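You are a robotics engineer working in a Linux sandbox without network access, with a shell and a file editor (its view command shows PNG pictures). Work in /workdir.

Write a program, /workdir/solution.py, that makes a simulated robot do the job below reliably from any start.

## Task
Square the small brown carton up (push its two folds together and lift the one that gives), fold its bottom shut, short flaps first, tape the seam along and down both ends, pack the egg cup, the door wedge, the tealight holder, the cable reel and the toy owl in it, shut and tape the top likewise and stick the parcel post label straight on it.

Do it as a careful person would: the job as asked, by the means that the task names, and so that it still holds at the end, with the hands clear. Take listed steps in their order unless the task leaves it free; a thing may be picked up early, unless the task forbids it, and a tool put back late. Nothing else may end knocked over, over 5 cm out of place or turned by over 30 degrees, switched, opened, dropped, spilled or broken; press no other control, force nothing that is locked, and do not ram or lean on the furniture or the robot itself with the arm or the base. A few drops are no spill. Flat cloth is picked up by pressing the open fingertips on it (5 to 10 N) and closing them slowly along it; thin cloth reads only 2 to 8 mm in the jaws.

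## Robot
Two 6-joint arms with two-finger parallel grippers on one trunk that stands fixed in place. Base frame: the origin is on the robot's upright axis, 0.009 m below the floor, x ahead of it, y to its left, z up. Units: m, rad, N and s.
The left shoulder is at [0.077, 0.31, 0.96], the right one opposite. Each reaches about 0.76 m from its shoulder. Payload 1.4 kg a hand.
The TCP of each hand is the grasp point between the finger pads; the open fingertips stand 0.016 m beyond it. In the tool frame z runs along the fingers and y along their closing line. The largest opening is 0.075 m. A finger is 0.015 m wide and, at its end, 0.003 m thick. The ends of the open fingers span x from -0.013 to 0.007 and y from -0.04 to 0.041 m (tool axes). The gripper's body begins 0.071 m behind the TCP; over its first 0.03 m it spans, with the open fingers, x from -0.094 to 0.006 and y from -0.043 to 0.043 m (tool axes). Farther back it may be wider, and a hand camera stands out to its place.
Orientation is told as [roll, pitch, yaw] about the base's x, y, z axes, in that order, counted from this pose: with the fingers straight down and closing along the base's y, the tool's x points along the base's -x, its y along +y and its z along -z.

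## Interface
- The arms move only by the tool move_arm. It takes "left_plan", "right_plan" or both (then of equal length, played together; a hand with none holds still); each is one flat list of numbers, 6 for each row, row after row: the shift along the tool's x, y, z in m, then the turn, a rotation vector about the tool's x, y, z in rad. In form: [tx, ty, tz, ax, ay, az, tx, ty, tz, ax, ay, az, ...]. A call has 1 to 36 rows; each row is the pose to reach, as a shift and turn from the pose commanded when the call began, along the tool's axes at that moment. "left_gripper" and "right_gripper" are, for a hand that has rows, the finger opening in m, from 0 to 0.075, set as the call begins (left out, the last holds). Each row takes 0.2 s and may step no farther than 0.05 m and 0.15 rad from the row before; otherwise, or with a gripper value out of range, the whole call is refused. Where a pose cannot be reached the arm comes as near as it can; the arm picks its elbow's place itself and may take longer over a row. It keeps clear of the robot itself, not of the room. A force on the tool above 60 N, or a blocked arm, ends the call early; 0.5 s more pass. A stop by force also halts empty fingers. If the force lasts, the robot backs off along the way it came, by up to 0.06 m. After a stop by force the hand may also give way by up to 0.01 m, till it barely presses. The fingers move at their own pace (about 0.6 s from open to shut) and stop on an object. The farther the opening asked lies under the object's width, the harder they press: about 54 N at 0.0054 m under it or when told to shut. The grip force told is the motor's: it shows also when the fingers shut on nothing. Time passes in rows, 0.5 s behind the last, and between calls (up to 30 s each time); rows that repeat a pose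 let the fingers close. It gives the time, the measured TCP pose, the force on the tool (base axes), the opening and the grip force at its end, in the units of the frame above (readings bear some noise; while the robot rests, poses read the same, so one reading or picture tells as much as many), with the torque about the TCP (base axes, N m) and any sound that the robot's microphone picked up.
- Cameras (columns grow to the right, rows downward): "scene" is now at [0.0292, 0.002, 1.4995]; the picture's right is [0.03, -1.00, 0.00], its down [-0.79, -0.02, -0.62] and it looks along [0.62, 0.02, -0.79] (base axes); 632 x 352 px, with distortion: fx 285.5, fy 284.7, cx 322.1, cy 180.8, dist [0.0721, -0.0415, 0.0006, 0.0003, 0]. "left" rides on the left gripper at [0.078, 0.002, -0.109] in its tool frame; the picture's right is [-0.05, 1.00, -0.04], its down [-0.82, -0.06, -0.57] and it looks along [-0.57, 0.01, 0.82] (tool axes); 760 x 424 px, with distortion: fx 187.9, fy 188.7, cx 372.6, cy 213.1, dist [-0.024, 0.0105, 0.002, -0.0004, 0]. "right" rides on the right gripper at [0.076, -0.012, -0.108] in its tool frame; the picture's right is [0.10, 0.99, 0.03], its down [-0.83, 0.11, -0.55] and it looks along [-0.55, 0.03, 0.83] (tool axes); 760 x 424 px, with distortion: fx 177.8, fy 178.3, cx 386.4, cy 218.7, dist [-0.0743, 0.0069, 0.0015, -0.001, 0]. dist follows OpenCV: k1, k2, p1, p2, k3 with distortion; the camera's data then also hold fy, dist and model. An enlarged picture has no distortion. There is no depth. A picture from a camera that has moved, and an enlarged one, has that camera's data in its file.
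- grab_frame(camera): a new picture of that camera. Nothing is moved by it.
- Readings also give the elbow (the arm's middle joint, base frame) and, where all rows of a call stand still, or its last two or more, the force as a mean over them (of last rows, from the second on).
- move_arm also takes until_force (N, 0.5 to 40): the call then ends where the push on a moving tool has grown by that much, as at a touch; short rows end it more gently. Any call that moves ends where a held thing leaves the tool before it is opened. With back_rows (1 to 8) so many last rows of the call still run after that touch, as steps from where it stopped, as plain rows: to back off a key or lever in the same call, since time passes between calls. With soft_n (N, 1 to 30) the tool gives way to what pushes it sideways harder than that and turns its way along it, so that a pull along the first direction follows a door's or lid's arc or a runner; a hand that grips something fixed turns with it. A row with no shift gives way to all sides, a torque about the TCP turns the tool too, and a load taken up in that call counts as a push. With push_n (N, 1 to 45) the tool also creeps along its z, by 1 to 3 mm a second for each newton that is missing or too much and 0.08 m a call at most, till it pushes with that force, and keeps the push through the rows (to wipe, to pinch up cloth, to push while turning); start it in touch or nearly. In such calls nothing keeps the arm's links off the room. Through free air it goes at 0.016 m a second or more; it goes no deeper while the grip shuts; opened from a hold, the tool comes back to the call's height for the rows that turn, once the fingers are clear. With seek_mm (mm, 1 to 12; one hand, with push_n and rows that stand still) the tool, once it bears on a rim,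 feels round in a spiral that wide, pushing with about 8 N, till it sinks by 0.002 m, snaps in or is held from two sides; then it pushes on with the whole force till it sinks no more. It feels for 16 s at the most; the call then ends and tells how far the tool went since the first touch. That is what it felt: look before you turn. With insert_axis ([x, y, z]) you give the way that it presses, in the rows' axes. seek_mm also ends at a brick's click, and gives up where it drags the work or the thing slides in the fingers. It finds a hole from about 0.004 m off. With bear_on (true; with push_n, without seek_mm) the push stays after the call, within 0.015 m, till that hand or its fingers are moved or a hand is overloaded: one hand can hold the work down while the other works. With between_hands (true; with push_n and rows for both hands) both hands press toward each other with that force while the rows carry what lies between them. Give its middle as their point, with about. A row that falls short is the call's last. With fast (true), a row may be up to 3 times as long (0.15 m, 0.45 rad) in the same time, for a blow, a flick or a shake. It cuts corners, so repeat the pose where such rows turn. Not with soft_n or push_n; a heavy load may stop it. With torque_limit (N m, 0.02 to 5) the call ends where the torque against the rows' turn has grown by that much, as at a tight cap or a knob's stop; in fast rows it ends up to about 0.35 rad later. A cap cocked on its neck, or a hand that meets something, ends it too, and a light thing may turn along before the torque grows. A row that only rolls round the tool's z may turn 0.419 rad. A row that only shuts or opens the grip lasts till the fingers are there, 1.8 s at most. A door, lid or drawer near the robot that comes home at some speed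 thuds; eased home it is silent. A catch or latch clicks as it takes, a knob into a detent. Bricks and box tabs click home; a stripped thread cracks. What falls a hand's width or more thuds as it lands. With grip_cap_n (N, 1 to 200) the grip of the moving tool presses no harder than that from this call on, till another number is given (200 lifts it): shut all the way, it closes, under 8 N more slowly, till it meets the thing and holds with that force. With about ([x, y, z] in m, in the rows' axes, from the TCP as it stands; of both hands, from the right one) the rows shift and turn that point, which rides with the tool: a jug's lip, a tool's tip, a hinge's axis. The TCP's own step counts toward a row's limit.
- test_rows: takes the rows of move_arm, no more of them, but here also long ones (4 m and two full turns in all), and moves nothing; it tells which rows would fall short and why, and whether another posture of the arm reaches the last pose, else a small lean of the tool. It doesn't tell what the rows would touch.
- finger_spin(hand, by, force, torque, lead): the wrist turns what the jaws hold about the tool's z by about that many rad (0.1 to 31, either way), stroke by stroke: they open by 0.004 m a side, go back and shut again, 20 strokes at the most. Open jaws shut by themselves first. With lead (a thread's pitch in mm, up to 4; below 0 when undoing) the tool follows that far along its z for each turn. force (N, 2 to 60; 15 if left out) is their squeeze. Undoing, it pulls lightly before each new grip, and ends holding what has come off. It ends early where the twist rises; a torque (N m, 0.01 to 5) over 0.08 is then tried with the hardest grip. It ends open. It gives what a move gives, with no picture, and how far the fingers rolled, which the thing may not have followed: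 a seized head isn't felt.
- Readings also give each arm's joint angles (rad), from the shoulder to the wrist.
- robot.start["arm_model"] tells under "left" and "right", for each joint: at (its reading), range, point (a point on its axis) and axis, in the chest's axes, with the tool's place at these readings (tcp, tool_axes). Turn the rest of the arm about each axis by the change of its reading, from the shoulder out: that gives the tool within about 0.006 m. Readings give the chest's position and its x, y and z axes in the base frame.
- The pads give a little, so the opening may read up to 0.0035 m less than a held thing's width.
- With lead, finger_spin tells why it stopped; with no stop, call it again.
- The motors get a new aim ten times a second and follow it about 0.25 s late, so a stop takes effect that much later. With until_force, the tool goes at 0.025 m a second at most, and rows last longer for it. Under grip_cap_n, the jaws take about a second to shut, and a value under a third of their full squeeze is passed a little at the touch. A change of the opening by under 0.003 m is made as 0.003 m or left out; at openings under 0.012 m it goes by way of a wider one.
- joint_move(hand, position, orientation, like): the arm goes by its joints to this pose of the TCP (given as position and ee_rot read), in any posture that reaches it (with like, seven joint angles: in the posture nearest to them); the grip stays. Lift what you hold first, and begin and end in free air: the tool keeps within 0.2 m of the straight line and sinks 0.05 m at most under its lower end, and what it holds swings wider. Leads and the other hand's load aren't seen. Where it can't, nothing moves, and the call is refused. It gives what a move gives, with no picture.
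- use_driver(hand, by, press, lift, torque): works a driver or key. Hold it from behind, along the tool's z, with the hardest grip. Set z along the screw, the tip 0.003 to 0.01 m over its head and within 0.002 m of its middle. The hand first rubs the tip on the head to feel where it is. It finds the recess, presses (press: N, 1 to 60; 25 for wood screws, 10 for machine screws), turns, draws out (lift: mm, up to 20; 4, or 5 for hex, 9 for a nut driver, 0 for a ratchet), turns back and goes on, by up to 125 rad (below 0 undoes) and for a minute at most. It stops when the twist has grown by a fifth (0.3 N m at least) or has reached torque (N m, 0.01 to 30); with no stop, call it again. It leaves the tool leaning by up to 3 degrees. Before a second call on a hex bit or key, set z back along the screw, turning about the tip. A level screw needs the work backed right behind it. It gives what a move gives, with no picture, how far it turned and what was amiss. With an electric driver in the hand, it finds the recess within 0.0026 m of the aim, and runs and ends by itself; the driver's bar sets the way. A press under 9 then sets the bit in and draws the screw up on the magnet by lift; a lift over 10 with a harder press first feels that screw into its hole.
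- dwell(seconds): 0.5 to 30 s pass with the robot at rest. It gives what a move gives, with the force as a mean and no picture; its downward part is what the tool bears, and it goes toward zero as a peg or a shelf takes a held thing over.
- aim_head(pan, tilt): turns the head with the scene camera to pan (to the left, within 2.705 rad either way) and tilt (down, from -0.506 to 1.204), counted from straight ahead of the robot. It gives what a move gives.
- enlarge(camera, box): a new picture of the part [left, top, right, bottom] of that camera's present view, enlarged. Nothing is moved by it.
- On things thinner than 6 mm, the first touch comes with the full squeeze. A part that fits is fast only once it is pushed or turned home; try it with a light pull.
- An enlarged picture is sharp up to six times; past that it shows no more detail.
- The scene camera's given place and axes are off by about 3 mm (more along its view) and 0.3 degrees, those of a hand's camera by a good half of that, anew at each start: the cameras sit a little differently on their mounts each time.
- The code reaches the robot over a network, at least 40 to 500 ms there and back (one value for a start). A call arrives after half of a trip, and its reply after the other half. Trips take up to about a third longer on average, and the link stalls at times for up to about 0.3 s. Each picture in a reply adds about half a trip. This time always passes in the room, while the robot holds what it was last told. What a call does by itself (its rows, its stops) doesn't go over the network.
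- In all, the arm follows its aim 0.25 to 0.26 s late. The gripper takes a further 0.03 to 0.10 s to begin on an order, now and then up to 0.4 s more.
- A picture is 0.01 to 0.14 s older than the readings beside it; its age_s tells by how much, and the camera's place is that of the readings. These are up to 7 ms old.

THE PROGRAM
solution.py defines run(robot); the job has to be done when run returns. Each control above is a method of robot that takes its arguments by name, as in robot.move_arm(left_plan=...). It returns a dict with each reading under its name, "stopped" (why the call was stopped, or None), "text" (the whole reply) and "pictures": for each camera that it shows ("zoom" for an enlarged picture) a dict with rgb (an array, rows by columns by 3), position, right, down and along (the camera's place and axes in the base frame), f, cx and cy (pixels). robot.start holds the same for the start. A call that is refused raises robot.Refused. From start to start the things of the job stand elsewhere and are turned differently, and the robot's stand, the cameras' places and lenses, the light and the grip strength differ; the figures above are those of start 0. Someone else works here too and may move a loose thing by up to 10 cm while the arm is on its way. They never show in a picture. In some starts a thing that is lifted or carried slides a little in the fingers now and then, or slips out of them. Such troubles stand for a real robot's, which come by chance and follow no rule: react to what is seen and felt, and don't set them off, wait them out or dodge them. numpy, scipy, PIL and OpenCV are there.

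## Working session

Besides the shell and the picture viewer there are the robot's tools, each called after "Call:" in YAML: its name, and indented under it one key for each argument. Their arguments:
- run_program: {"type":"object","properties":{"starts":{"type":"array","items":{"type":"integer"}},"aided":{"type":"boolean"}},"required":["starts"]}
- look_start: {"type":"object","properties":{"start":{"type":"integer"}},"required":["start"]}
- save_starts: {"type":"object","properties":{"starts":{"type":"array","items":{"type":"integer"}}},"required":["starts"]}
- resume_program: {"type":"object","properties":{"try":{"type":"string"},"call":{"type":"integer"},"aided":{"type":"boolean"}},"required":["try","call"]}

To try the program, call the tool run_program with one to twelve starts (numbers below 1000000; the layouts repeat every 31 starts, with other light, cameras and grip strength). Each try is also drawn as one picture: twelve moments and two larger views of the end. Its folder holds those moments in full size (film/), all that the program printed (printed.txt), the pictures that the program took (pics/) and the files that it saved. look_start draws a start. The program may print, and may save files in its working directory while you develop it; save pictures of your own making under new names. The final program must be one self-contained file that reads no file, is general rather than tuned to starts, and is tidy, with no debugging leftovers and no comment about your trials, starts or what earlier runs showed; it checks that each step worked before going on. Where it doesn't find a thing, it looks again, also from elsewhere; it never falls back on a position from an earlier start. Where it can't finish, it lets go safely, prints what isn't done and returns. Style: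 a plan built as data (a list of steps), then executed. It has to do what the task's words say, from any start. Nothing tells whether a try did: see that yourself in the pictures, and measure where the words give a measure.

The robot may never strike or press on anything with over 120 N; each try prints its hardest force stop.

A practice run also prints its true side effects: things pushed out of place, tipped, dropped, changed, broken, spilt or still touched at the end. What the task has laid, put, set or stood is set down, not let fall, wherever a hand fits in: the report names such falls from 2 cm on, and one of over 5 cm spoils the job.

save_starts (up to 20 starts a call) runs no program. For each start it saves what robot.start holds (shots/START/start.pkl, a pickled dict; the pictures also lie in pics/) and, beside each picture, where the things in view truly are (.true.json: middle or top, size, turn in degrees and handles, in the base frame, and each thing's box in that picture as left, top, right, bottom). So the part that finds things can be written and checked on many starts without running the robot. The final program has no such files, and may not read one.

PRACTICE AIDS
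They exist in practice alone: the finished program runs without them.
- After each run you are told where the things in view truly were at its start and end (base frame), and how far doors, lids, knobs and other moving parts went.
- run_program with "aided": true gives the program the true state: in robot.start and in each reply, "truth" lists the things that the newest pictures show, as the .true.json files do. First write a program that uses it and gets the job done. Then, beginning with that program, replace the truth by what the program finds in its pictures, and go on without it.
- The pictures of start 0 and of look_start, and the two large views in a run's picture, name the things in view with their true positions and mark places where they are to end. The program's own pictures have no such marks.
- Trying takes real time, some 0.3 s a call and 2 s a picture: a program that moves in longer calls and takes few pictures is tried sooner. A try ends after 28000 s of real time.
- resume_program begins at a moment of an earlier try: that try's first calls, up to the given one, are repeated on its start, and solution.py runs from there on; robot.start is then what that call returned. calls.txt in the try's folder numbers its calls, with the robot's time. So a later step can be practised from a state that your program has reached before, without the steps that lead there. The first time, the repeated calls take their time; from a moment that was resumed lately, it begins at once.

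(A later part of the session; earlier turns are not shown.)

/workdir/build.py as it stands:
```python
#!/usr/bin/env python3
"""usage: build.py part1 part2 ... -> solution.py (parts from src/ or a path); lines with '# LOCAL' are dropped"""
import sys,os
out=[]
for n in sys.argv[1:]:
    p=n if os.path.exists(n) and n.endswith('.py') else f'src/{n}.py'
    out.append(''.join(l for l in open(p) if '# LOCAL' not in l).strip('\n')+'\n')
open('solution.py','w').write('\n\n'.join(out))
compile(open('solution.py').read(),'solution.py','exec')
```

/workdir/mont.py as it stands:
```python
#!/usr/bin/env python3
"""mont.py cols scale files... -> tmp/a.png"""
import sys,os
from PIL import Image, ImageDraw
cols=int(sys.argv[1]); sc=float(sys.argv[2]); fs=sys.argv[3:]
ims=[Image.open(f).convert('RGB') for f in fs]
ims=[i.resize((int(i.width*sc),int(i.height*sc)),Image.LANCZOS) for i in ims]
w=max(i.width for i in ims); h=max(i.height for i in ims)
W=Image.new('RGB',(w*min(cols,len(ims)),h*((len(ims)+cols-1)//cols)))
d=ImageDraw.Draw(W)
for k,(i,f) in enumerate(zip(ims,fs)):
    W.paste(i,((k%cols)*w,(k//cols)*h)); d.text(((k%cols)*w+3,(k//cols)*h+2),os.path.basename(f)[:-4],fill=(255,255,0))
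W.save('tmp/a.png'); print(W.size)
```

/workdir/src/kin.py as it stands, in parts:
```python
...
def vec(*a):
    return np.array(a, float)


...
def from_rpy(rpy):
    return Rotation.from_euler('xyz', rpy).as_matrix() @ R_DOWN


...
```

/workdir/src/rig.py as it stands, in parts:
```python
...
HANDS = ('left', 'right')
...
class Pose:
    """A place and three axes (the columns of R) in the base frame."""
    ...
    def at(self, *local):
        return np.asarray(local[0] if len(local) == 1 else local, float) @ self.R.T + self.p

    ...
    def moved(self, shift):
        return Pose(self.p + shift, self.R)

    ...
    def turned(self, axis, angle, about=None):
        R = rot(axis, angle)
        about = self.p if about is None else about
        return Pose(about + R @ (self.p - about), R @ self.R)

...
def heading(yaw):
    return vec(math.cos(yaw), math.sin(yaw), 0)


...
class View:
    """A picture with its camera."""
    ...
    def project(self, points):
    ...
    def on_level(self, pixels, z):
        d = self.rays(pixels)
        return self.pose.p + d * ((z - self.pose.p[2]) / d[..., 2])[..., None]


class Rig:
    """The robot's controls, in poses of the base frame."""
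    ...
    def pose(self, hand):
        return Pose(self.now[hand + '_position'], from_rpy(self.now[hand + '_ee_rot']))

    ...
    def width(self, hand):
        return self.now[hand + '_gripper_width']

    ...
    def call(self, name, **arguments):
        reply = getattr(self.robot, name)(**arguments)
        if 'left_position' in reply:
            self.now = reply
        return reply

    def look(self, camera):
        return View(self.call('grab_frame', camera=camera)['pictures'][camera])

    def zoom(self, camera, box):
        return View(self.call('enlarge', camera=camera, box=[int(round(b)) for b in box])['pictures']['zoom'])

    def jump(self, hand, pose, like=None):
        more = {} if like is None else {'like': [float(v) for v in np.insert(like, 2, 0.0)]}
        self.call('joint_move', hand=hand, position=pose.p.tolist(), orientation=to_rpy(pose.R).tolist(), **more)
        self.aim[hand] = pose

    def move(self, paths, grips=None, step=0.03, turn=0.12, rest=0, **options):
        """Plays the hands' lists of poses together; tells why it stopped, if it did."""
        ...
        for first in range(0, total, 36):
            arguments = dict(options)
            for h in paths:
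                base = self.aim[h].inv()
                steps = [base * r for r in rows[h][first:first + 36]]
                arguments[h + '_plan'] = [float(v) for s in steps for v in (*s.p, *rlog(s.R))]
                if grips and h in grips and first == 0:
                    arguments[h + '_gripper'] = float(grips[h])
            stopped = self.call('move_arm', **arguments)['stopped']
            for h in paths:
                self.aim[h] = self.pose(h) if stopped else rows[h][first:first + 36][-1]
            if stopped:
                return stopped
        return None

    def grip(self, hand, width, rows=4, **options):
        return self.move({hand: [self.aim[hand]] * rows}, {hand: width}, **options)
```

View /workdir/tmp/a.png

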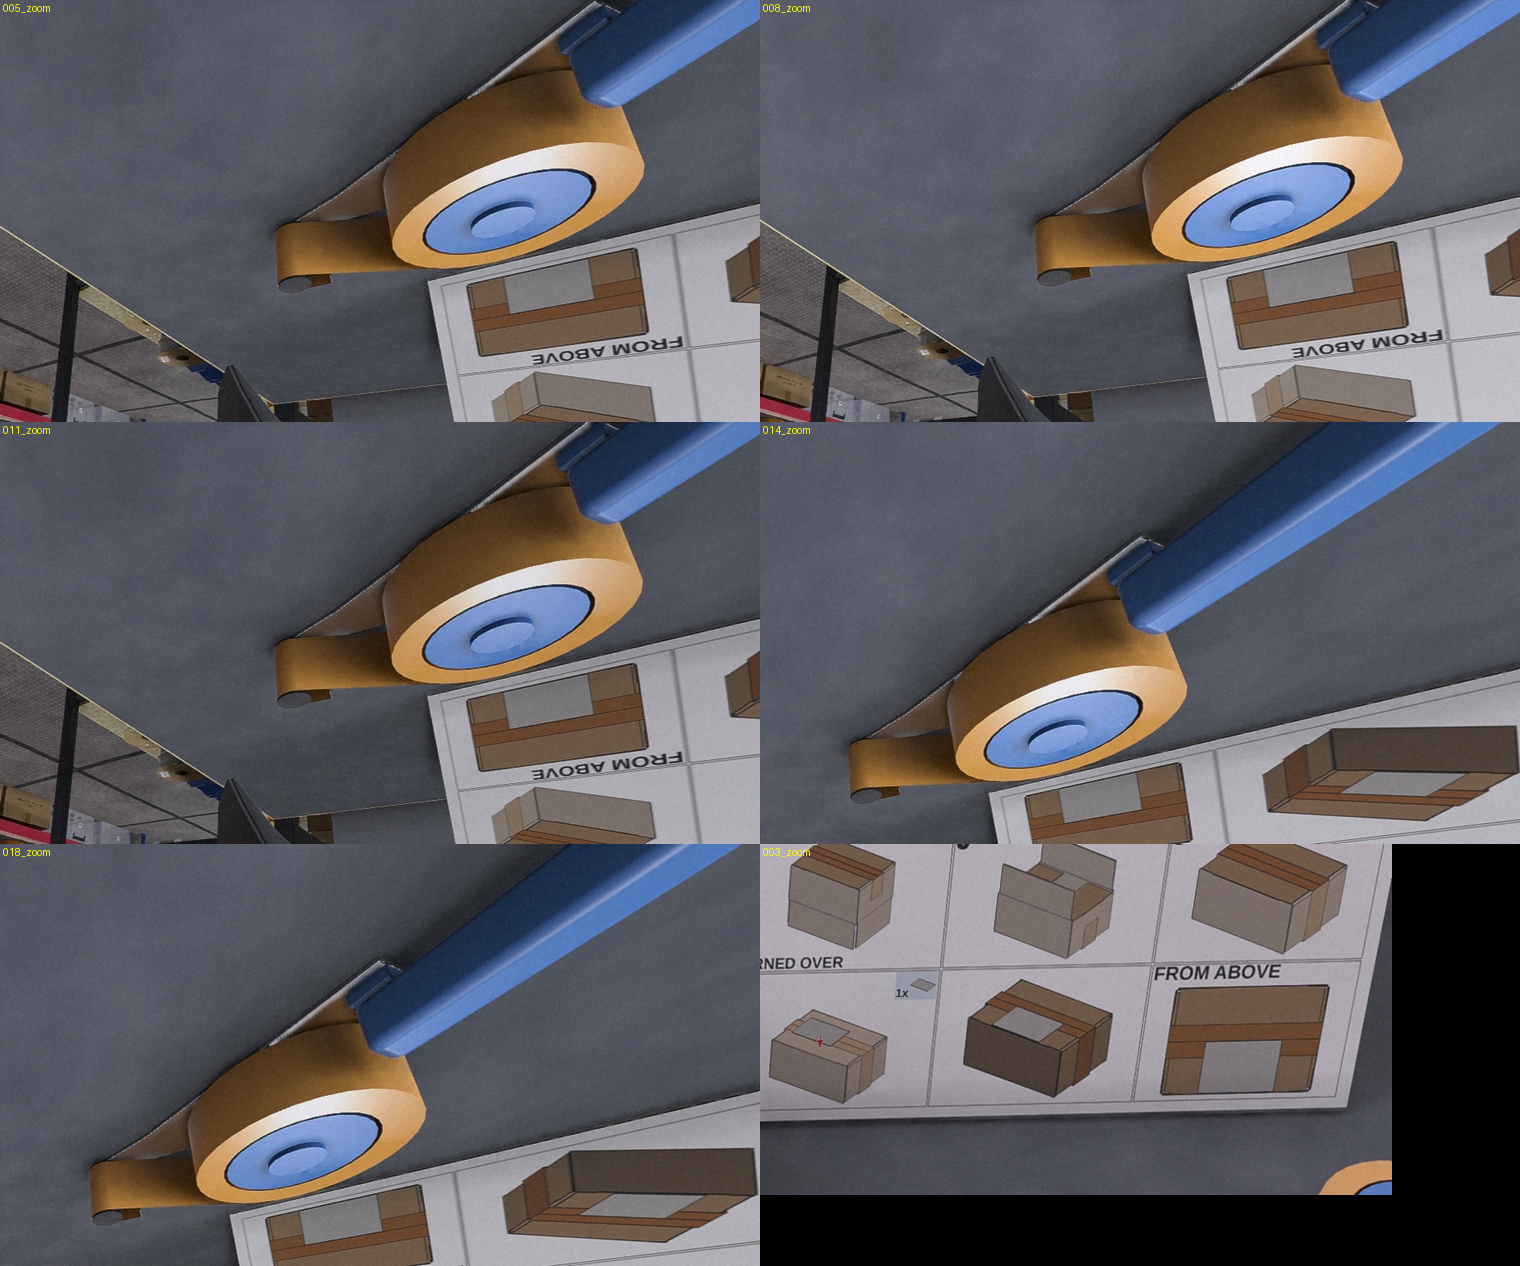

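```bash
cd /workdir; cat > src/dev.py <<'EOF'
# ---- development aids (not part of the final program) ----
import pickle, json, time
np.set_printoptions(precision=4, suppress=True, linewidth=170)
_LOG = open('log.txt', 'w')
_STD = ('clock', 'left_', 'right_', 'chest', 'head pan', 'left joints allow', 'right joints allow')
_REC = []
_call0 = Rig.call
def log(*a):
    print(*a, file=_LOG); _LOG.flush()
def _call(self, name, **k):
    self.n = getattr(self, 'n', 0) + 1
    try:
        r = _call0(self, name, **k)
    except Exception as e:
        log('#%d %s REFUSED %s' % (self.n, name, e)); raise
    extra = [l for l in r['text'].split('\n') if not l.startswith(_STD)] if name not in ('enlarge', 'grab_frame') else []
    opts = {a: b for a, b in k.items() if not a.endswith('_plan') and a not in ('position', 'orientation', 'like')}
    s = '#%d %s t=%s %s' % (self.n, name, r.get('clock'), opts or '')
    if name not in ('enlarge', 'grab_frame') and 'left_position' in r:
        for h in HANDS:
            if h + '_plan' in k or k.get('hand') == h or name == 'dwell':
                s += '\n     %s %s F%s w%.4f' % (h[0], self.pose(h), r[h + '_wrist_force'], self.width(h))
    if extra: s += '\n     !! ' + ' | '.join(extra)
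    log(s)
    if 'truth' in r:
        if not hasattr(self, 'T'): self.T = {}
        for t in r['truth']: self.T[t['name'].replace('small brown carton ', '').replace('small brown ', '')] = dict(t, n=self.n)
    rec = {a: b for a, b in r.items() if a != 'pictures'}
    rec['name'] = name; rec['args'] = k; rec['n'] = self.n
    with open('rec.pkl', 'ab') as f: pickle.dump(rec, f)
    return r
Rig.call = _call
def zoom_at(g, cam, P, half, v=None):
    v = v or g.look(cam)
    c = v.project(np.asarray(P, float))
    hw = half; hh = half * v.h / v.w
    c = np.clip(c, [hw, hh], [v.w - hw, v.h - hh])
    return g.zoom(cam, [c[0] - hw, c[1] - hh, c[0] + hw, c[1] + hh])
def angles(g):
    return ' '.join('%s:%s%s' % (''.join(w[0] for w in n.split()), int(t['now']), '' if t['n'] >= g.n - 3 else '?') for n, t in sorted(g.T.items()) if 'now' in t)
EOF
cat > exp/e1.py <<'EOF'
def run(robot):
    g=Rig(robot)
    g.jump('right',Pose([0.10,-0.52,1.0],from_rpy([0,0,-1.3])))
    g.jump('left',Pose([0.10,0.52,1.0],from_rpy([0,0,1.3])))
    g.call('aim_head',pan=-0.35,tilt=0.95)
    v=g.look('scene')
    hsv=cv2.cvtColor(v.rgb,cv2.COLOR_RGB2HSV)
    m=((hsv[...,0]>95)&(hsv[...,0]<118)&(hsv[...,1]>90)&(hsv[...,2]>110))
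    yy,xx=np.nonzero(m); P=v.on_level(np.c_[xx,yy],0.8)
    ok=(P[:,0]>0.2)&(P[:,0]<0.85)&(P[:,1]<-0.25)&(P[:,1]>-0.9)
    c=P[ok].mean(0)
    zoom_at(g,'scene',c,v.K[0,0]*0.33,v)
    g.move({'right':Pose([0.1,-0.52,1.2],g.aim['right'].R)})
    g.move({'right':g.aim['right'].moved(vec(0,0,-0.05))})
    log(g.T.get('blue tape gun'))
EOF
./build.py kin rig dev exp/e1.py
```

```text
(no output)
```

Call:
run_program:
  starts: [2,3,4,6,7,9]
  aided: true

```text
start 2: the program ran to its end; ended at 7 s after 7 calls; force stops 0; side effects: none; picture: runs/007_start2/film.png
truly, at the start (base frame, m): small brown carton middle [0.43, -0.085, 0.739], turned -68.0 degrees; egg cup middle [0.382, 0.135, 0.763], turned -155.0 degrees; small brown carton inside top [0.388, -0.102, 0.815], turned -68.0 degrees; door wedge middle [0.436, 0.265, 0.758], turned -69.0 degrees; tealight holder middle [0.434, 0.175, 0.757], turned -117.0 degrees; cable reel middle [0.381, 0.214, 0.753], turned -17.0 degrees; toy owl middle [0.312, 0.195, 0.761], turned -76.0 degrees; parcel post label middle [0.653, -0.005, 0.812], turned -61.0 degrees; small brown carton left bottom flap middle [0.338, -0.084, 0.745], turned to 0.0 degrees (shut 90.0, open 0.0); small brown carton front bottom flap middle [0.347, -0.118, 0.739], turned to 0.0 degrees (shut 90.0, open 0.0); small brown carton left wall middle [0.416, -0.052, 0.745], turned to 2.0 degrees (shut 90.0, open 0.0); small brown carton back bottom flap middle [0.404, -0.257, 0.748], turned to 0.0 degrees (shut 90.0, open 0.0); small brown carton back wall middle [0.486, -0.223, 0.748], turned to 178.0 degrees (shut 90.0, open 0.0); small brown carton left top flap middle [0.495, -0.02, 0.745], turned to 0.0 degrees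 (shut 90.0, open 0.0); small brown carton front top flap middle [0.512, -0.051, 0.739], turned to 0.0 degrees (shut 90.0, open 0.0); small brown carton back top flap middle [0.569, -0.19, 0.748], turned to 0.0 degrees (shut 90.0, open 0.0)
truly, at the end (base frame, m): small brown carton middle [0.43, -0.085, 0.739], turned -68.0 degrees; egg cup middle [0.382, 0.135, 0.763], turned -155.0 degrees; small brown carton inside top [0.388, -0.102, 0.815], turned -68.0 degrees; door wedge middle [0.436, 0.265, 0.758], turned -69.0 degrees; tealight holder middle [0.434, 0.175, 0.757], turned -117.0 degrees; cable reel middle [0.381, 0.214, 0.753], turned -17.0 degrees; toy owl middle [0.312, 0.195, 0.761], turned -76.0 degrees; parcel post label middle [0.653, -0.005, 0.812], turned -61.0 degrees
truly, parts that move: small brown carton left bottom flap turns from 90 (shut) to 0 (open) degrees: 0 at the start, 0 to 0 on the way, 0 at the end; small brown carton front bottom flap turns from 90 (shut) to 0 (open) degrees: 0 at the start, 0 to 0 on the way, 0 at the end; small brown carton left wall turns from 90 (shut) to 0 (open) degrees: 2 at the start, 2 to 2 on the way, 2 at the end; small brown carton back bottom flap turns from 90 (shut) to 0 (open) degrees: 0 at the start, 0 to 0 on the way, 0 at the end; small brown carton back wall turns from 90 (shut) to 0 (open) degrees: 178 at the start, 178 to 178 on the way, 178 at the end; small brown carton left top flap turns from 90 (shut) to 0 (open) degrees: 0 at the start, 0 to 0 on the way, 0 at the end; small brown carton front top flap turns from 90 (shut) to 0 (open) degrees: 0 at the start, 0 to 0 on the way, 0 at the end; small brown carton back top flap turns from 90 (shut) to 0 (open) degrees: 0 at the start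, 0 to 0 on the way, 0 at the end

start 3: the program ran to its end; ended at 8 s after 7 calls; force stops 0; side effects: none; picture: runs/007_start3/film.png
truly, at the start (base frame, m): small brown carton middle [0.396, -0.068, 0.746], turned -95.0 degrees; egg cup middle [0.378, 0.333, 0.771], turned 122.0 degrees; small brown carton inside top [0.352, -0.065, 0.823], turned -95.0 degrees; door wedge middle [0.343, 0.177, 0.764], turned 136.0 degrees; tealight holder middle [0.402, 0.225, 0.765], turned -14.0 degrees; cable reel middle [0.331, 0.258, 0.762], turned -177.0 degrees; toy owl middle [0.461, 0.284, 0.767], turned 38.0 degrees; parcel post label middle [0.613, 0.117, 0.82], turned -82.0 degrees; small brown carton left bottom flap middle [0.315, -0.026, 0.753], turned to 0.0 degrees (shut 90.0, open 0.0); small brown carton front bottom flap middle [0.308, -0.061, 0.746], turned to 0.0 degrees (shut 90.0, open 0.0); order tray middle [0.384, 0.242, 0.752], turned -39.0 degrees; small brown carton left wall middle [0.399, -0.033, 0.753], turned to 2.0 degrees (shut 90.0, open 0.0); small brown carton back bottom flap middle [0.295, -0.21, 0.756], turned to 0.0 degrees (shut 90.0, open 0.0); small brown carton back wall middle [0.383, -0.218, 0.756], turned to 178.0 degrees (shut 90.0, open 0.0); small brown carton left top flap middle [0.484, -0.041, 0.753], turned to 0.0 degrees (shut 90.0, open 0.0); small brown carton front top flap middle [0.485, -0.076, 0.746], turned to 0.0 degrees (shut 90.0, open 0.0)
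truly, at the end (base frame, m): small brown carton middle [0.396, -0.068, 0.746], turned -95.0 degrees; egg cup middle [0.378, 0.333, 0.771], turned 122.0 degrees; small brown carton inside top [0.352, -0.065, 0.823], turned -95.0 degrees; door wedge middle [0.343, 0.177, 0.764], turned 136.0 degrees; tealight holder middle [0.402, 0.225, 0.765], turned -14.0 degrees; cable reel middle [0.331, 0.258, 0.762], turned -177.0 degrees; toy owl middle [0.461, 0.284, 0.767], turned 38.0 degrees; parcel post label middle [0.613, 0.117, 0.82], turned -82.0 degrees; small brown carton right bottom flap middle [0.295, -0.245, 0.749], turned to -0.0 degrees (shut 90.0, open 0.0); small brown carton back bottom flap middle [0.295, -0.21, 0.756], turned to 0.0 degrees (shut 90.0, open 0.0)
truly, parts that move: small brown carton left bottom flap turns from 90 (shut) to 0 (open) degrees: 0 at the start, 0 to 0 on the way, 0 at the end; small brown carton front bottom flap turns from 90 (shut) to 0 (open) degrees: 0 at the start, 0 to 0 on the way, 0 at the end; small brown carton left wall turns from 90 (shut) to 0 (open) degrees: 2 at the start, 2 to 2 on the way, 2 at the end; small brown carton back bottom flap turns from 90 (shut) to 0 (open) degrees: 0 at the start, 0 to 0 on the way, 0 at the end; small brown carton back wall turns from 90 (shut) to 0 (open) degrees: 178 at the start, 178 to 178 on the way, 178 at the end; small brown carton left top flap turns from 90 (shut) to 0 (open) degrees: 0 at the start, 0 to 0 on the way, 0 at the end; small brown carton front top flap turns from 90 (shut) to 0 (open) degrees: 0 at the start, 0 to 0 on the way, 0 at the end; small brown carton right bottom flap turns from 90 (shut) to 0 (open) degrees: -0 at the start, -0 to -0 on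 the way, -0 at the end

start 4: the program ran to its end; ended at 8 s after 7 calls; force stops 0; side effects: none; picture: runs/007_start4/film.png
truly, at the start (base frame, m): small brown carton middle [0.389, -0.209, 0.744], turned -91.0 degrees; egg cup middle [0.499, 0.111, 0.767], turned -57.0 degrees; small brown carton inside top [0.344, -0.208, 0.82], turned -91.0 degrees; door wedge middle [0.559, 0.078, 0.761], turned -157.0 degrees; tealight holder middle [0.44, 0.174, 0.761], turned 1.0 degrees; cable reel middle [0.552, 0.162, 0.759], turned -85.0 degrees; toy owl middle [0.5, 0.25, 0.765], turned -31.0 degrees; parcel post label middle [0.698, -0.034, 0.817], turned -88.0 degrees; small brown carton left wall middle [0.39, -0.174, 0.75], turned to 2.0 degrees (shut 90.0, open 0.0); small brown carton left bottom flap middle [0.305, -0.172, 0.75], turned to 0.0 degrees (shut 90.0, open 0.0); small brown carton front bottom flap middle [0.3, -0.207, 0.744], turned to 0.0 degrees (shut 90.0, open 0.0); small brown carton left top flap middle [0.475, -0.175, 0.75], turned to 0.0 degrees (shut 90.0, open 0.0); small brown carton front top flap middle [0.478, -0.21, 0.744], turned to 0.0 degrees (shut 90.0, open 0.0); small brown carton back wall middle [0.386, -0.358, 0.753], turned to 178.0 degrees (shut 90.0, open 0.0); small brown carton back bottom flap middle [0.297, -0.357, 0.753], turned to 0.0 degrees (shut 90.0, open 0.0); small brown carton back top flap middle [0.475, -0.36, 0.753], turned to 0.0 degrees (shut 90.0, open 0.0)
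truly, at the end (base frame, m): small brown carton middle [0.389, -0.209, 0.744], turned -91.0 degrees; egg cup middle [0.499, 0.111, 0.767], turned -57.0 degrees; small brown carton inside top [0.344, -0.208, 0.82], turned -91.0 degrees; door wedge middle [0.559, 0.078, 0.761], turned -157.0 degrees; tealight holder middle [0.44, 0.174, 0.761], turned 1.0 degrees; cable reel middle [0.552, 0.162, 0.759], turned -85.0 degrees; toy owl middle [0.5, 0.25, 0.765], turned -31.0 degrees; parcel post label middle [0.698, -0.034, 0.817], turned -88.0 degrees; small brown carton back bottom flap middle [0.297, -0.357, 0.753], turned to 0.0 degrees (shut 90.0, open 0.0); small brown carton back wall middle [0.386, -0.358, 0.753], turned to 178.0 degrees (shut 90.0, open 0.0); small brown carton front bottom flap middle [0.3, -0.207, 0.744], turned to 0.0 degrees (shut 90.0, open 0.0)
truly, parts that move: small brown carton left wall turns from 90 (shut) to 0 (open) degrees: 2 at the start, 2 to 2 on the way, 2 at the end; small brown carton left bottom flap turns from 90 (shut) to 0 (open) degrees: 0 at the start, 0 to 0 on the way, 0 at the end; small brown carton front bottom flap turns from 90 (shut) to 0 (open) degrees: 0 at the start, 0 to 0 on the way, 0 at the end; small brown carton left top flap turns from 90 (shut) to 0 (open) degrees: 0 at the start, 0 to 0 on the way, 0 at the end; small brown carton front top flap turns from 90 (shut) to 0 (open) degrees: 0 at the start, 0 to 0 on the way, 0 at the end; small brown carton back wall turns from 90 (shut) to 0 (open) degrees: 178 at the start, 178 to 178 on the way, 178 at the end; small brown carton back bottom flap turns from 90 (shut) to 0 (open) degrees: 0 at the start, 0 to 0 on the way, 0 at the end; small brown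 carton back top flap turns from 90 (shut) to 0 (open) degrees: 0 at the start, 0 to 0 on the way, 0 at the end

start 6: the program ran to its end; ended at 8 s after 7 calls; force stops 0; side effects: none; picture: runs/007_start6/film.png
truly, at the start (base frame, m): small brown carton middle [0.425, -0.142, 0.747], turned -108.0 degrees; egg cup middle [0.553, 0.073, 0.771], turned -117.0 degrees; small brown carton inside top [0.382, -0.128, 0.823], turned -108.0 degrees; door wedge middle [0.495, 0.215, 0.765], turned -164.0 degrees; tealight holder middle [0.479, 0.135, 0.765], turned 154.0 degrees; cable reel middle [0.552, 0.139, 0.762], turned 97.0 degrees; toy owl middle [0.485, 0.058, 0.77], turned -80.0 degrees; parcel post label middle [0.663, -0.077, 0.82], turned -96.0 degrees; small brown carton left bottom flap middle [0.354, -0.083, 0.753], turned to 0.0 degrees (shut 90.0, open 0.0); small brown carton front bottom flap middle [0.34, -0.115, 0.747], turned to 0.0 degrees (shut 90.0, open 0.0); small brown carton left wall middle [0.435, -0.108, 0.753], turned to 2.0 degrees (shut 90.0, open 0.0); small brown carton back bottom flap middle [0.295, -0.258, 0.756], turned to 0.0 degrees (shut 90.0, open 0.0); small brown carton back wall middle [0.379, -0.285, 0.756], turned to 178.0 degrees (shut 90.0, open 0.0); small brown carton right bottom flap middle [0.288, -0.292, 0.749], turned to -0.0 degrees (shut 90.0, open 0.0); small brown carton left top flap middle [0.516, -0.134, 0.753], turned to 0.0 degrees (shut 90.0, open 0.0); small brown carton front top flap middle [0.509, -0.168, 0.747], turned to 0.0 degrees (shut 90.0, open 0.0)
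truly, at the end (base frame, m): small brown carton middle [0.425, -0.142, 0.747], turned -108.0 degrees; egg cup middle [0.553, 0.073, 0.771], turned -117.0 degrees; small brown carton inside top [0.382, -0.128, 0.823], turned -108.0 degrees; door wedge middle [0.495, 0.215, 0.765], turned -164.0 degrees; tealight holder middle [0.479, 0.135, 0.765], turned 154.0 degrees; cable reel middle [0.552, 0.139, 0.762], turned 97.0 degrees; toy owl middle [0.485, 0.058, 0.77], turned -80.0 degrees; parcel post label middle [0.663, -0.077, 0.82], turned -96.0 degrees; small brown carton right bottom flap middle [0.288, -0.292, 0.749], turned to -0.0 degrees (shut 90.0, open 0.0); small brown carton back bottom flap middle [0.295, -0.258, 0.756], turned to 0.0 degrees (shut 90.0, open 0.0); small brown carton right wall middle [0.369, -0.318, 0.749], turned to 2.0 degrees (shut 90.0, open 0.0); blue tape gun middle [0.434, -0.525, 0.774], turned -33.0 degrees; small brown carton back wall middle [0.379, -0.285, 0.756], turned to 178.0 degrees (shut 90.0, open 0.0)
truly, parts that move: small brown carton left bottom flap turns from 90 (shut) to 0 (open) degrees: 0 at the start, 0 to 0 on the way, 0 at the end; small brown carton front bottom flap turns from 90 (shut) to 0 (open) degrees: 0 at the start, 0 to 0 on the way, 0 at the end; small brown carton left wall turns from 90 (shut) to 0 (open) degrees: 2 at the start, 2 to 2 on the way, 2 at the end; small brown carton back bottom flap turns from 90 (shut) to 0 (open) degrees: 0 at the start, 0 to 0 on the way, 0 at the end; small brown carton back wall turns from 90 (shut) to 0 (open) degrees: 178 at the start, 178 to 178 on the way, 178 at the end; small brown carton right bottom flap turns from 90 (shut) to 0 (open) degrees: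 -0 at the start, -0 to -0 on the way, -0 at the end; small brown carton left top flap turns from 90 (shut) to 0 (open) degrees: 0 at the start, 0 to 0 on the way, 0 at the end; small brown carton front top flap turns from 90 (shut) to 0 (open) degrees: 0 at the start, 0 to 0 on the way, 0 at the end

start 7: the program ran to its end; ended at 7 s after 7 calls; force stops 0; side effects: none; picture: runs/007_start7/film.png
truly, at the start (base frame, m): small brown carton middle [0.413, -0.189, 0.741], turned -119.0 degrees; egg cup middle [0.413, 0.156, 0.764], turned 114.0 degrees; small brown carton inside top [0.374, -0.167, 0.818], turned -119.0 degrees; door wedge middle [0.425, 0.228, 0.759], turned -5.0 degrees; tealight holder middle [0.503, 0.107, 0.758], turned 173.0 degrees; cable reel middle [0.49, 0.177, 0.755], turned -173.0 degrees; toy owl middle [0.45, 0.077, 0.764], turned 8.0 degrees; parcel post label middle [0.629, -0.154, 0.814], turned -96.0 degrees; small brown carton left bottom flap middle [0.356, -0.117, 0.747], turned to 0.0 degrees (shut 90.0, open 0.0); small brown carton front bottom flap middle [0.335, -0.145, 0.741], turned to 0.0 degrees (shut 90.0, open 0.0); small brown carton back bottom flap middle [0.262, -0.276, 0.75], turned to 0.0 degrees (shut 90.0, open 0.0); small brown carton left wall middle [0.43, -0.158, 0.747], turned to 2.0 degrees (shut 90.0, open 0.0); small brown carton back wall middle [0.339, -0.319, 0.75], turned to 178.0 degrees (shut 90.0, open 0.0); small brown carton right bottom flap middle [0.248, -0.308, 0.744], turned to -0.0 degrees (shut 90.0, open 0.0); small brown carton left top flap middle [0.504, -0.2, 0.747], turned to 0.0 degrees (shut 90.0, open 0.0); small brown carton front top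 flap middle [0.49, -0.232, 0.741], turned to 0.0 degrees (shut 90.0, open 0.0)
truly, at the end (base frame, m): small brown carton middle [0.413, -0.189, 0.741], turned -119.0 degrees; egg cup middle [0.413, 0.156, 0.764], turned 114.0 degrees; small brown carton inside top [0.374, -0.167, 0.818], turned -119.0 degrees; door wedge middle [0.425, 0.228, 0.759], turned -5.0 degrees; tealight holder middle [0.503, 0.107, 0.758], turned 173.0 degrees; cable reel middle [0.49, 0.177, 0.755], turned -173.0 degrees; toy owl middle [0.45, 0.077, 0.764], turned 8.0 degrees; parcel post label middle [0.629, -0.154, 0.814], turned -96.0 degrees; small brown carton right bottom flap middle [0.248, -0.308, 0.744], turned to -0.0 degrees (shut 90.0, open 0.0); small brown carton right wall middle [0.322, -0.35, 0.744], turned to 2.0 degrees (shut 90.0, open 0.0); small brown carton back bottom flap middle [0.262, -0.276, 0.75], turned to 0.0 degrees (shut 90.0, open 0.0); small brown carton back wall middle [0.339, -0.319, 0.75], turned to 178.0 degrees (shut 90.0, open 0.0); small brown carton right top flap middle [0.396, -0.392, 0.744], turned to -0.0 degrees (shut 90.0, open 0.0); small brown carton back top flap middle [0.417, -0.363, 0.75], turned to 0.0 degrees (shut 90.0, open 0.0)
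truly, parts that move: small brown carton left bottom flap turns from 90 (shut) to 0 (open) degrees: 0 at the start, 0 to 0 on the way, 0 at the end; small brown carton front bottom flap turns from 90 (shut) to 0 (open) degrees: 0 at the start, 0 to 0 on the way, 0 at the end; small brown carton back bottom flap turns from 90 (shut) to 0 (open) degrees: 0 at the start, 0 to 0 on the way, 0 at the end; small brown carton left wall turns from 90 (shut) to 0 (open) degrees: 2 at the start, 2 to 2 on the way, 2 at the end; small brown carton back wall turns from 90 (shut) to 0 (open) degrees: 178 at the start, 178 to 178 on the way, 178 at the end; small brown carton right bottom flap turns from 90 (shut) to 0 (open) degrees: -0 at the start, -0 to -0 on the way, -0 at the end; small brown carton left top flap turns from 90 (shut) to 0 (open) degrees: 0 at the start, 0 to 0 on the way, 0 at the end; small brown carton front top flap turns from 90 (shut) to 0 (open) degrees: 0 at the start, 0 to 0 on the way, 0 at the end

start 9: the program ran to its end; ended at 7 s after 7 calls; force stops 0; side effects: none; picture: runs/007_start9/film.png
truly, at the start (base frame, m): small brown carton middle [0.377, -0.269, 0.735], turned -77.0 degrees; egg cup middle [0.506, 0.015, 0.759], turned 179.0 degrees; small brown carton inside top [0.334, -0.279, 0.812], turned -77.0 degrees; door wedge middle [0.578, -0.016, 0.754], turned 75.0 degrees; tealight holder middle [0.408, -0.077, 0.753], turned -83.0 degrees; cable reel middle [0.503, -0.077, 0.75], turned -20.0 degrees; toy owl middle [0.398, -0.005, 0.756], turned 76.0 degrees; parcel post label middle [0.628, -0.236, 0.809], turned -86.0 degrees; small brown carton left bottom flap middle [0.286, -0.254, 0.742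], turned to 0.0 degrees (shut 90.0, open 0.0); small brown carton front bottom flap middle [0.29, -0.289, 0.735], turned to 0.0 degrees (shut 90.0, open 0.0); small brown carton left wall middle [0.369, -0.235, 0.742], turned to 2.0 degrees (shut 90.0, open 0.0); small brown carton back bottom flap middle [0.323, -0.435, 0.744], turned to 0.0 degrees (shut 90.0, open 0.0); small brown carton left top flap middle [0.452, -0.216, 0.742], turned to 0.0 degrees (shut 90.0, open 0.0); small brown carton front top flap middle [0.464, -0.25, 0.735], turned to 0.0 degrees (shut 90.0, open 0.0); small brown carton back wall middle [0.41, -0.416, 0.744], turned to 178.0 degrees (shut 90.0, open 0.0); small brown carton back top flap middle [0.496, -0.396, 0.744], turned to 0.0 degrees (shut 90.0, open 0.0)
truly, at the end (base frame, m): small brown carton middle [0.377, -0.269, 0.735], turned -77.0 degrees; egg cup middle [0.506, 0.015, 0.759], turned 179.0 degrees; small brown carton inside top [0.334, -0.279, 0.812], turned -77.0 degrees; door wedge middle [0.578, -0.016, 0.754], turned 75.0 degrees; tealight holder middle [0.408, -0.077, 0.753], turned -83.0 degrees; cable reel middle [0.503, -0.077, 0.75], turned -20.0 degrees; toy owl middle [0.398, -0.005, 0.756], turned 76.0 degrees; parcel post label middle [0.628, -0.236, 0.809], turned -86.0 degrees; small brown carton back bottom flap middle [0.323, -0.435, 0.744], turned to 0.0 degrees (shut 90.0, open 0.0); small brown carton front bottom flap middle [0.29, -0.289, 0.735], turned to 0.0 degrees (shut 90.0, open 0.0); small brown carton back wall middle [0.41, -0.416, 0.744], turned to 178.0 degrees (shut 90.0, open 0.0); small brown carton left bottom flap middle [0.286, -0.254, 0.742], turned to 0.0 degrees (shut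 90.0, open 0.0); blue tape gun middle [0.434, -0.685, 0.762], turned 27.0 degrees
truly, parts that move: small brown carton left bottom flap turns from 90 (shut) to 0 (open) degrees: 0 at the start, 0 to 0 on the way, 0 at the end; small brown carton front bottom flap turns from 90 (shut) to 0 (open) degrees: 0 at the start, 0 to 0 on the way, 0 at the end; small brown carton left wall turns from 90 (shut) to 0 (open) degrees: 2 at the start, 2 to 2 on the way, 2 at the end; small brown carton back bottom flap turns from 90 (shut) to 0 (open) degrees: 0 at the start, 0 to 0 on the way, 0 at the end; small brown carton left top flap turns from 90 (shut) to 0 (open) degrees: 0 at the start, 0 to 0 on the way, 0 at the end; small brown carton front top flap turns from 90 (shut) to 0 (open) degrees: 0 at the start, 0 to 0 on the way, 0 at the end; small brown carton back wall turns from 90 (shut) to 0 (open) degrees: 178 at the start, 178 to 178 on the way, 178 at the end; small brown carton back top flap turns from 90 (shut) to 0 (open) degrees: 0 at the start, 0 to 0 on the way, 0 at the end
```

```bash
cd /workdir; ./mont.py 2 1 runs/007*/pics/*zoom.png; cat runs/007_start6/log.txt
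```

```text
(1264, 1053)
#1 joint_move t=2.1 {'hand': 'right'}
     r [0.1008 -0.5235 0.9991 | -0.5 -0.4 -74.4] F[0.5, -1.1, 0.6] w0.0749
#2 joint_move t=3.5 {'hand': 'left'}
     l [0.1000 0.5243 0.9994 | 0.2 -0.4 74.2] F[-0.1, 2.0, 1.0] w0.0749
#3 aim_head t=5.0 {'pan': -0.35, 'tilt': 0.95}
#4 grab_frame t=None {'camera': 'scene'}
#5 enlarge t=None {'camera': 'scene', 'box': [328, 127, 522, 235]}
#6 move_arm t=6.6 
     r [0.0989 -0.5190 1.0334 | -0.3 -0.3 -74.5] F[0.2, 0.4, -2.1] w0.0749
     !! right hand out of reach, approached as far as the arm can: row 2 (row 2: joint 4 at its end (1 is at the shoulder); short by 0.021 m and 0.0 rad)
#7 move_arm t=7.7 
     r [0.0990 -0.5208 0.9850 | -0.3 0.0 -74.4] F[1.1, -2.9, 0.0] w0.0749
{'name': 'blue tape gun', 'centre': [0.434, -0.525, 0.774], 'size': [0.307, 0.125, 0.058], 'yaw': -33.0, 'tilt': 0, 'foot_top_z': [0.745, 0.803], 'handles': [[0.346, -0.488, 0.774]], 'n': 7}
```

View /workdir/tmp/a.png

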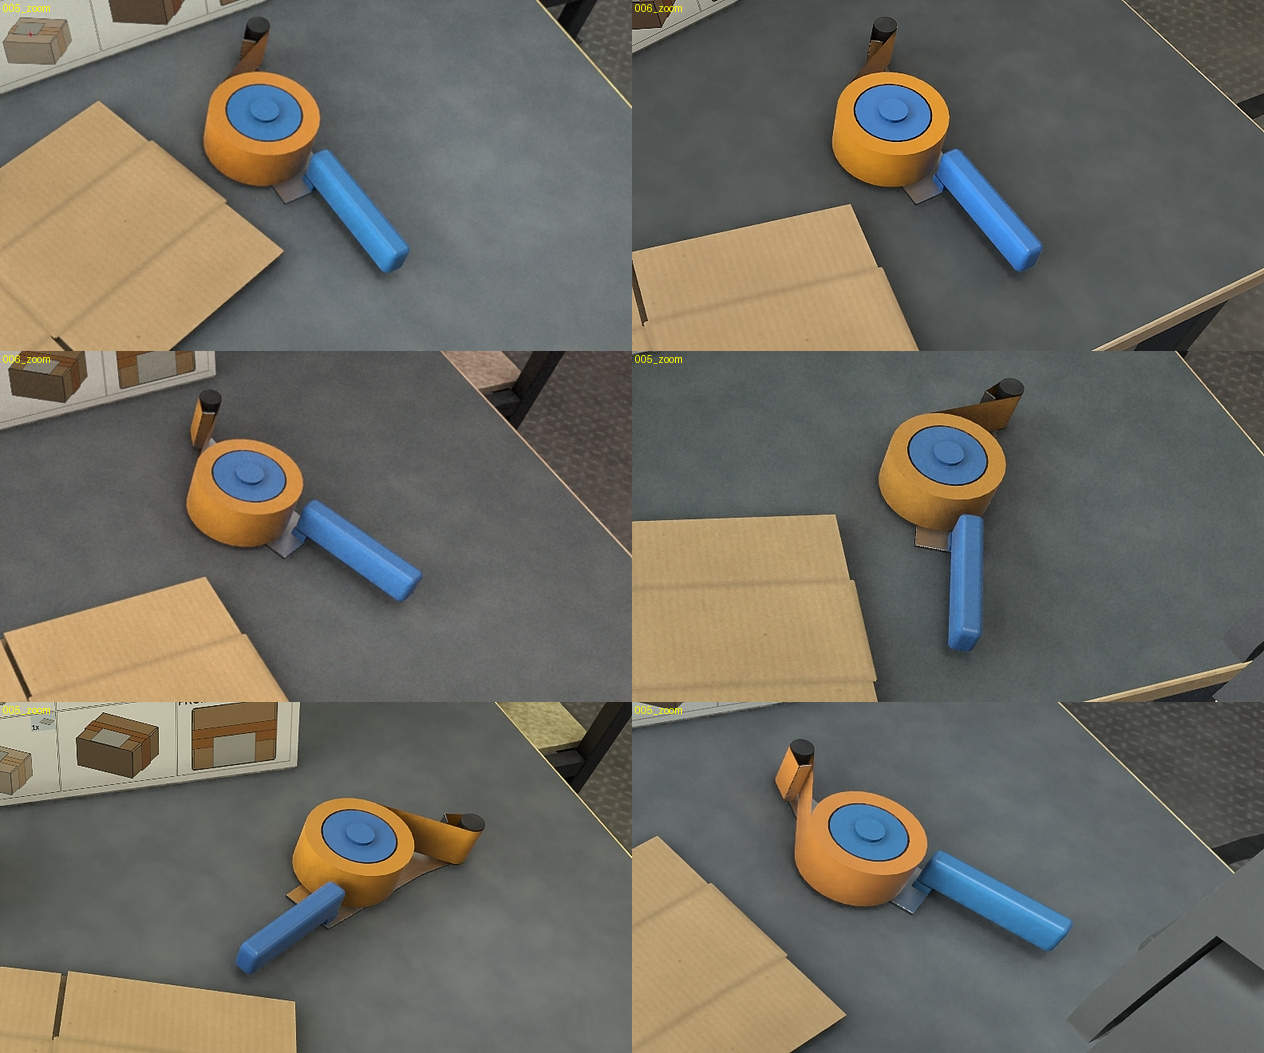

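```bash
cd /workdir; cat > src/tools.py <<'EOF'
"""offline helpers"""
import sys, json, glob, pickle
sys.path.insert(0,'/workdir/src')
from rig import *
from PIL import Image
np.set_printoptions(precision=4,suppress=True,linewidth=170)
def load(f):
    f=sorted(glob.glob(f))[0] if '*' in f else f
    d=json.load(open(f[:-4]+'.json')); d['rgb']=np.array(Image.open(f).convert('RGB'))
    return View(d)
def ortho(v,frame,x0,x1,y0,y1,res,grid=None):
    xs=np.arange(x0,x1,res); ys=np.arange(y1,y0,-res)
    X,Y=np.meshgrid(xs,ys)
    uv=v.project(frame.at(np.stack([X,Y,0*X],-1))).astype(np.float32)
    im=cv2.remap(v.rgb,uv[...,0],uv[...,1],cv2.INTER_CUBIC)
    if grid:
        o=im.copy()
        for x in np.arange(np.ceil(x0/grid),x1/grid):
            c=int(round((x*grid-x0)/res)); cv2.line(o,(c,0),(c,im.shape[0]),(255,255,255),1); cv2.putText(im,'%d'%round(x*grid*1000),(c+1,10),0,0.33,(255,255,0))
        for y in np.arange(np.ceil(y0/grid),y1/grid):
            c=int(round((y1-y*grid)/res)); cv2.line(o,(0,c),(im.shape[1],c),(255,255,255),1); cv2.putText(im,'%d'%round(y*grid*1000),(1,c-1),0,0.33,(255,255,0))
        im=(0.8*im+0.2*o).astype(np.uint8)
    return im
def save(im,f='/workdir/tmp/a.png'): Image.fromarray(im).save(f)
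def recs(run):
    out=[]
    with open(sorted(glob.glob(run+'/rec.pkl'))[-1],'rb') as f:
        while True:
            try: out.append(pickle.load(f))
            except EOFError: return out
EOF
python3 - <<'EOF'
import re
s=open('/workdir/src/rig.py').read()
s=s.replace("""            stopped = self.call('move_arm', **arguments)['stopped']
""","""            reply = self.call('move_arm', **arguments)
            stopped = reply['stopped'] or ('out of reach' if 'out of reach' in reply['text'] else None)
""")
open('/workdir/src/rig.py','w').write(s)
EOF
cat > exp/e1.py <<'EOF'
def run(robot):
    g=Rig(robot)
    g.jump('left',Pose([0.10,0.52,1.0],from_rpy([0,0,1.3])))
    g.call('aim_head',pan=-0.2,tilt=0.95)
    H=vec(0.346,-0.488,0.774); yaw=np.radians(-33+15)
    P=Pose(H+vec(0,0,-0.004),from_rpy([0,-0.5,yaw]))
    g.jump('right',P.moved(vec(0,0,0.1)))
    g.look('right')
    g.move({'right':P},step=0.015,rest=2)
    g.look('right')
    g.grip('right',0,6)
    g.look('right')
    g.move({'right':P.moved(vec(0,0,0.15))},step=0.015,rest=2)
    g.look('right'); g.look('scene')
    log(g.T.get('blue tape gun'))
    g.call('dwell',seconds=5)
    g.look('right')
    log(g.T.get('blue tape gun'))
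    Q=Pose([0.28,-0.2,1.05],from_rpy([0,-0.5,1.3]))
    g.move({'right':[Pose([0.3,-0.3,1.0],from_rpy([0,-0.5,0.5])),Q]},rest=2)
    head=Q.p+heading(1.3-0.17)*0.22
    zoom_at(g,'scene',head,53)
    log(g.T.get('blue tape gun'))
    g.jump('left',Pose([0.36,0.14,0.97],from_rpy([0,-0.6,-1.2])))
    zoom_at(g,'left',head,70)
    zoom_at(g,'left',Q.p,90)
    for a in (0.7,1.5):
        g.move({'right':Q.turned(heading(1.13),a)},rest=2)
        zoom_at(g,'left',head,70)
        log(g.T.get('blue tape gun'))
    g.look('right')
EOF
./build.py kin rig dev exp/e1.py
```

```text
(no output)
```

Call:
run_program:
  starts: [6]
  aided: true

```text
start 6: the program ran to its end; ended at 31 s after 28 calls; force stops 0; side effects: order gun is still touched; picture: runs/008_start6/film.png
truly, at the start (base frame, m): small brown carton middle [0.425, -0.142, 0.747], turned -108.0 degrees; egg cup middle [0.553, 0.073, 0.771], turned -117.0 degrees; small brown carton inside top [0.382, -0.128, 0.823], turned -108.0 degrees; door wedge middle [0.495, 0.215, 0.765], turned -164.0 degrees; tealight holder middle [0.479, 0.135, 0.765], turned 154.0 degrees; cable reel middle [0.552, 0.139, 0.762], turned 97.0 degrees; toy owl middle [0.485, 0.058, 0.77], turned -80.0 degrees; parcel post label middle [0.663, -0.077, 0.82], turned -96.0 degrees; small brown carton left bottom flap middle [0.354, -0.083, 0.753], turned to 0.0 degrees (shut 90.0, open 0.0); small brown carton front bottom flap middle [0.34, -0.115, 0.747], turned to 0.0 degrees (shut 90.0, open 0.0); small brown carton left wall middle [0.435, -0.108, 0.753], turned to 2.0 degrees (shut 90.0, open 0.0); small brown carton back bottom flap middle [0.295, -0.258, 0.756], turned to 0.0 degrees (shut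 90.0, open 0.0); small brown carton back wall middle [0.379, -0.285, 0.756], turned to 178.0 degrees (shut 90.0, open 0.0); small brown carton right bottom flap middle [0.288, -0.292, 0.749], turned to -0.0 degrees (shut 90.0, open 0.0); small brown carton left top flap middle [0.516, -0.134, 0.753], turned to 0.0 degrees (shut 90.0, open 0.0); small brown carton front top flap middle [0.509, -0.168, 0.747], turned to 0.0 degrees (shut 90.0, open 0.0)
truly, at the end (base frame, m): small brown carton middle [0.425, -0.142, 0.747], turned -108.0 degrees; egg cup middle [0.553, 0.073, 0.771], turned -117.0 degrees; small brown carton inside top [0.382, -0.128, 0.823], turned -108.0 degrees; door wedge middle [0.495, 0.215, 0.765], turned -164.0 degrees; tealight holder middle [0.479, 0.135, 0.765], turned 154.0 degrees; cable reel middle [0.552, 0.139, 0.762], turned 97.0 degrees; toy owl middle [0.485, 0.058, 0.77], turned -80.0 degrees; parcel post label middle [0.663, -0.077, 0.82], turned -96.0 degrees; blue tape gun middle [0.282, -0.113, 1.034], turned 78.0 degrees; order tray middle [0.504, 0.15, 0.753], turned -164.0 degrees; small brown carton back bottom flap middle [0.295, -0.258, 0.756], turned to 0.0 degrees (shut 90.0, open 0.0); small brown carton back wall middle [0.379, -0.285, 0.756], turned to 178.0 degrees (shut 90.0, open 0.0); small brown carton left bottom flap middle [0.354, -0.083, 0.753], turned to 0.0 degrees (shut 90.0, open 0.0); small brown carton front bottom flap middle [0.34, -0.115, 0.747], turned to 0.0 degrees (shut 90.0, open 0.0); small brown carton left wall middle [0.435, -0.108, 0.753], turned to 2.0 degrees (shut 90.0, open 0.0); small brown carton back top flap middle [0.464, -0.311, 0.756], turned to 0.0 degrees (shut 90.0,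 open 0.0)
truly, parts that move: small brown carton left bottom flap turns from 90 (shut) to 0 (open) degrees: 0 at the start, 0 to 0 on the way, 0 at the end; small brown carton front bottom flap turns from 90 (shut) to 0 (open) degrees: 0 at the start, 0 to 0 on the way, 0 at the end; small brown carton left wall turns from 90 (shut) to 0 (open) degrees: 2 at the start, 2 to 2 on the way, 2 at the end; small brown carton back bottom flap turns from 90 (shut) to 0 (open) degrees: 0 at the start, 0 to 0 on the way, 0 at the end; small brown carton back wall turns from 90 (shut) to 0 (open) degrees: 178 at the start, 178 to 178 on the way, 178 at the end; small brown carton right bottom flap turns from 90 (shut) to 0 (open) degrees: -0 at the start, -0 to -0 on the way, -0 at the end; small brown carton left top flap turns from 90 (shut) to 0 (open) degrees: 0 at the start, 0 to 0 on the way, 0 at the end; small brown carton front top flap turns from 90 (shut) to 0 (open) degrees: 0 at the start, 0 to 0 on the way, 0 at the end
```

```bash
cd /workdir; R=$(ls -d runs/* | tail -1); ./mont.py 3 0.65 $R/pics/0*[1-9]_right.png $R/pics/0[1-9]0_right.png $R/pics/*zoom.png 2>/dev/null || ./mont.py 3 0.65 $R/pics/0*[1-9]_right.png $R/pics/*zoom.png; grep -v "grab_frame\|enlarge" $R/log.txt
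```

```text
(1482, 1100)
#1 joint_move t=1.4 {'hand': 'left'}
     l [0.0998 0.5226 0.9990 | 0.4 -0.1 74.1] F[-0.4, 0.7, 0.3] w0.0749
#2 aim_head t=2.7 {'pan': -0.2, 'tilt': 0.95}
#3 joint_move t=4.4 {'hand': 'right'}
     r [0.3469 -0.4890 0.8689 | -0.2 -28.1 -18.3] F[1.0, -0.6, 0.5] w0.0749
#5 move_arm t=7.2 
     r [0.3476 -0.4902 0.7732 | -0.4 -28.7 -18.1] F[0.7, -0.7, 1.0] w0.0749
#7 move_arm t=9.8 {'right_gripper': 0.0}
     r [0.3496 -0.4938 0.7737 | -0.8 -29.8 -18.3] F[0.4, -0.8, 0.8] w0.0218
#9 move_arm t=13.2 
     r [0.3228 -0.4760 0.8973 | 1.1 -22.1 -19.2] F[0.3, 0.1, -4.8] w0.0218
{'name': 'blue tape gun', 'centre': [0.415, -0.488, 0.885], 'size': [0.307, 0.125, 0.058], 'yaw': -15.0, 'tilt': 7, 'foot_top_z': [0.837, 0.933], 'handles': [[0.321, -0.48, 0.897]], 'n': 11}
#12 dwell t=19.4 {'seconds': 5}
     l [0.0997 0.5217 0.9996 | 0.4 0.1 74.1] F[0.2, 0.1, 0.8] w0.0749
     r [0.3228 -0.4761 0.8973 | 1.1 -22.1 -19.2] F[-0.7, -0.1, -5.4] w0.0218
{'name': 'blue tape gun', 'centre': [0.415, -0.488, 0.885], 'size': [0.307, 0.125, 0.058], 'yaw': -15.0, 'tilt': 7, 'foot_top_z': [0.837, 0.933], 'handles': [[0.321, -0.48, 0.897]], 'n': 13}
#14 move_arm t=23.6 
     r [0.2720 -0.2136 1.0368 | 1.4 -24.1 73.0] F[-0.8, 0.3, -5.1] w0.0218
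{'name': 'blue tape gun', 'centre': [0.279, -0.116, 1.026], 'size': [0.307, 0.125, 0.058], 'yaw': 77.0, 'tilt': 7, 'foot_top_z': [0.978, 1.074], 'handles': [[0.275, -0.21, 1.037]], 'n': 16}
#17 joint_move t=26.2 {'hand': 'left'}
     l [0.3617 0.1408 0.9692 | -0.2 -34.2 -68.4] F[0.6, 0.4, 0.4] w0.0749
#22 move_arm t=28.6 
     r [0.2760 -0.2121 1.0387 | 15.9 -25.0 66.3] F[-0.9, 0.1, -4.0] w0.0218
     !! right hand out of reach, approached as far as the arm can: row 3 (row 3: joint 4 at its end (1 is at the shoulder); short by 0.001 m and 0.105 rad)
{'name': 'blue tape gun', 'centre': [0.282, -0.113, 1.034], 'size': [0.307, 0.125, 0.058], 'yaw': 78.0, 'tilt': 11, 'foot_top_z': [0.984, 1.083], 'handles': [[0.278, -0.208, 1.037]], 'n': 24}
#25 move_arm t=30.0 
     r [0.2762 -0.2118 1.0386 | 15.8 -25.1 66.4] F[-0.5, 0.5, -5.0] w0.0218
     !! right hand out of reach, approached as far as the arm can: row 1 (row 1: joint 4 at its end (1 is at the shoulder); short by 0.002 m and 0.105 rad)
{'name': 'blue tape gun', 'centre': [0.282, -0.113, 1.034], 'size': [0.307, 0.125, 0.058], 'yaw': 78.0, 'tilt': 11, 'foot_top_z': [0.984, 1.083], 'handles': [[0.279, -0.208, 1.037]], 'n': 27}
```

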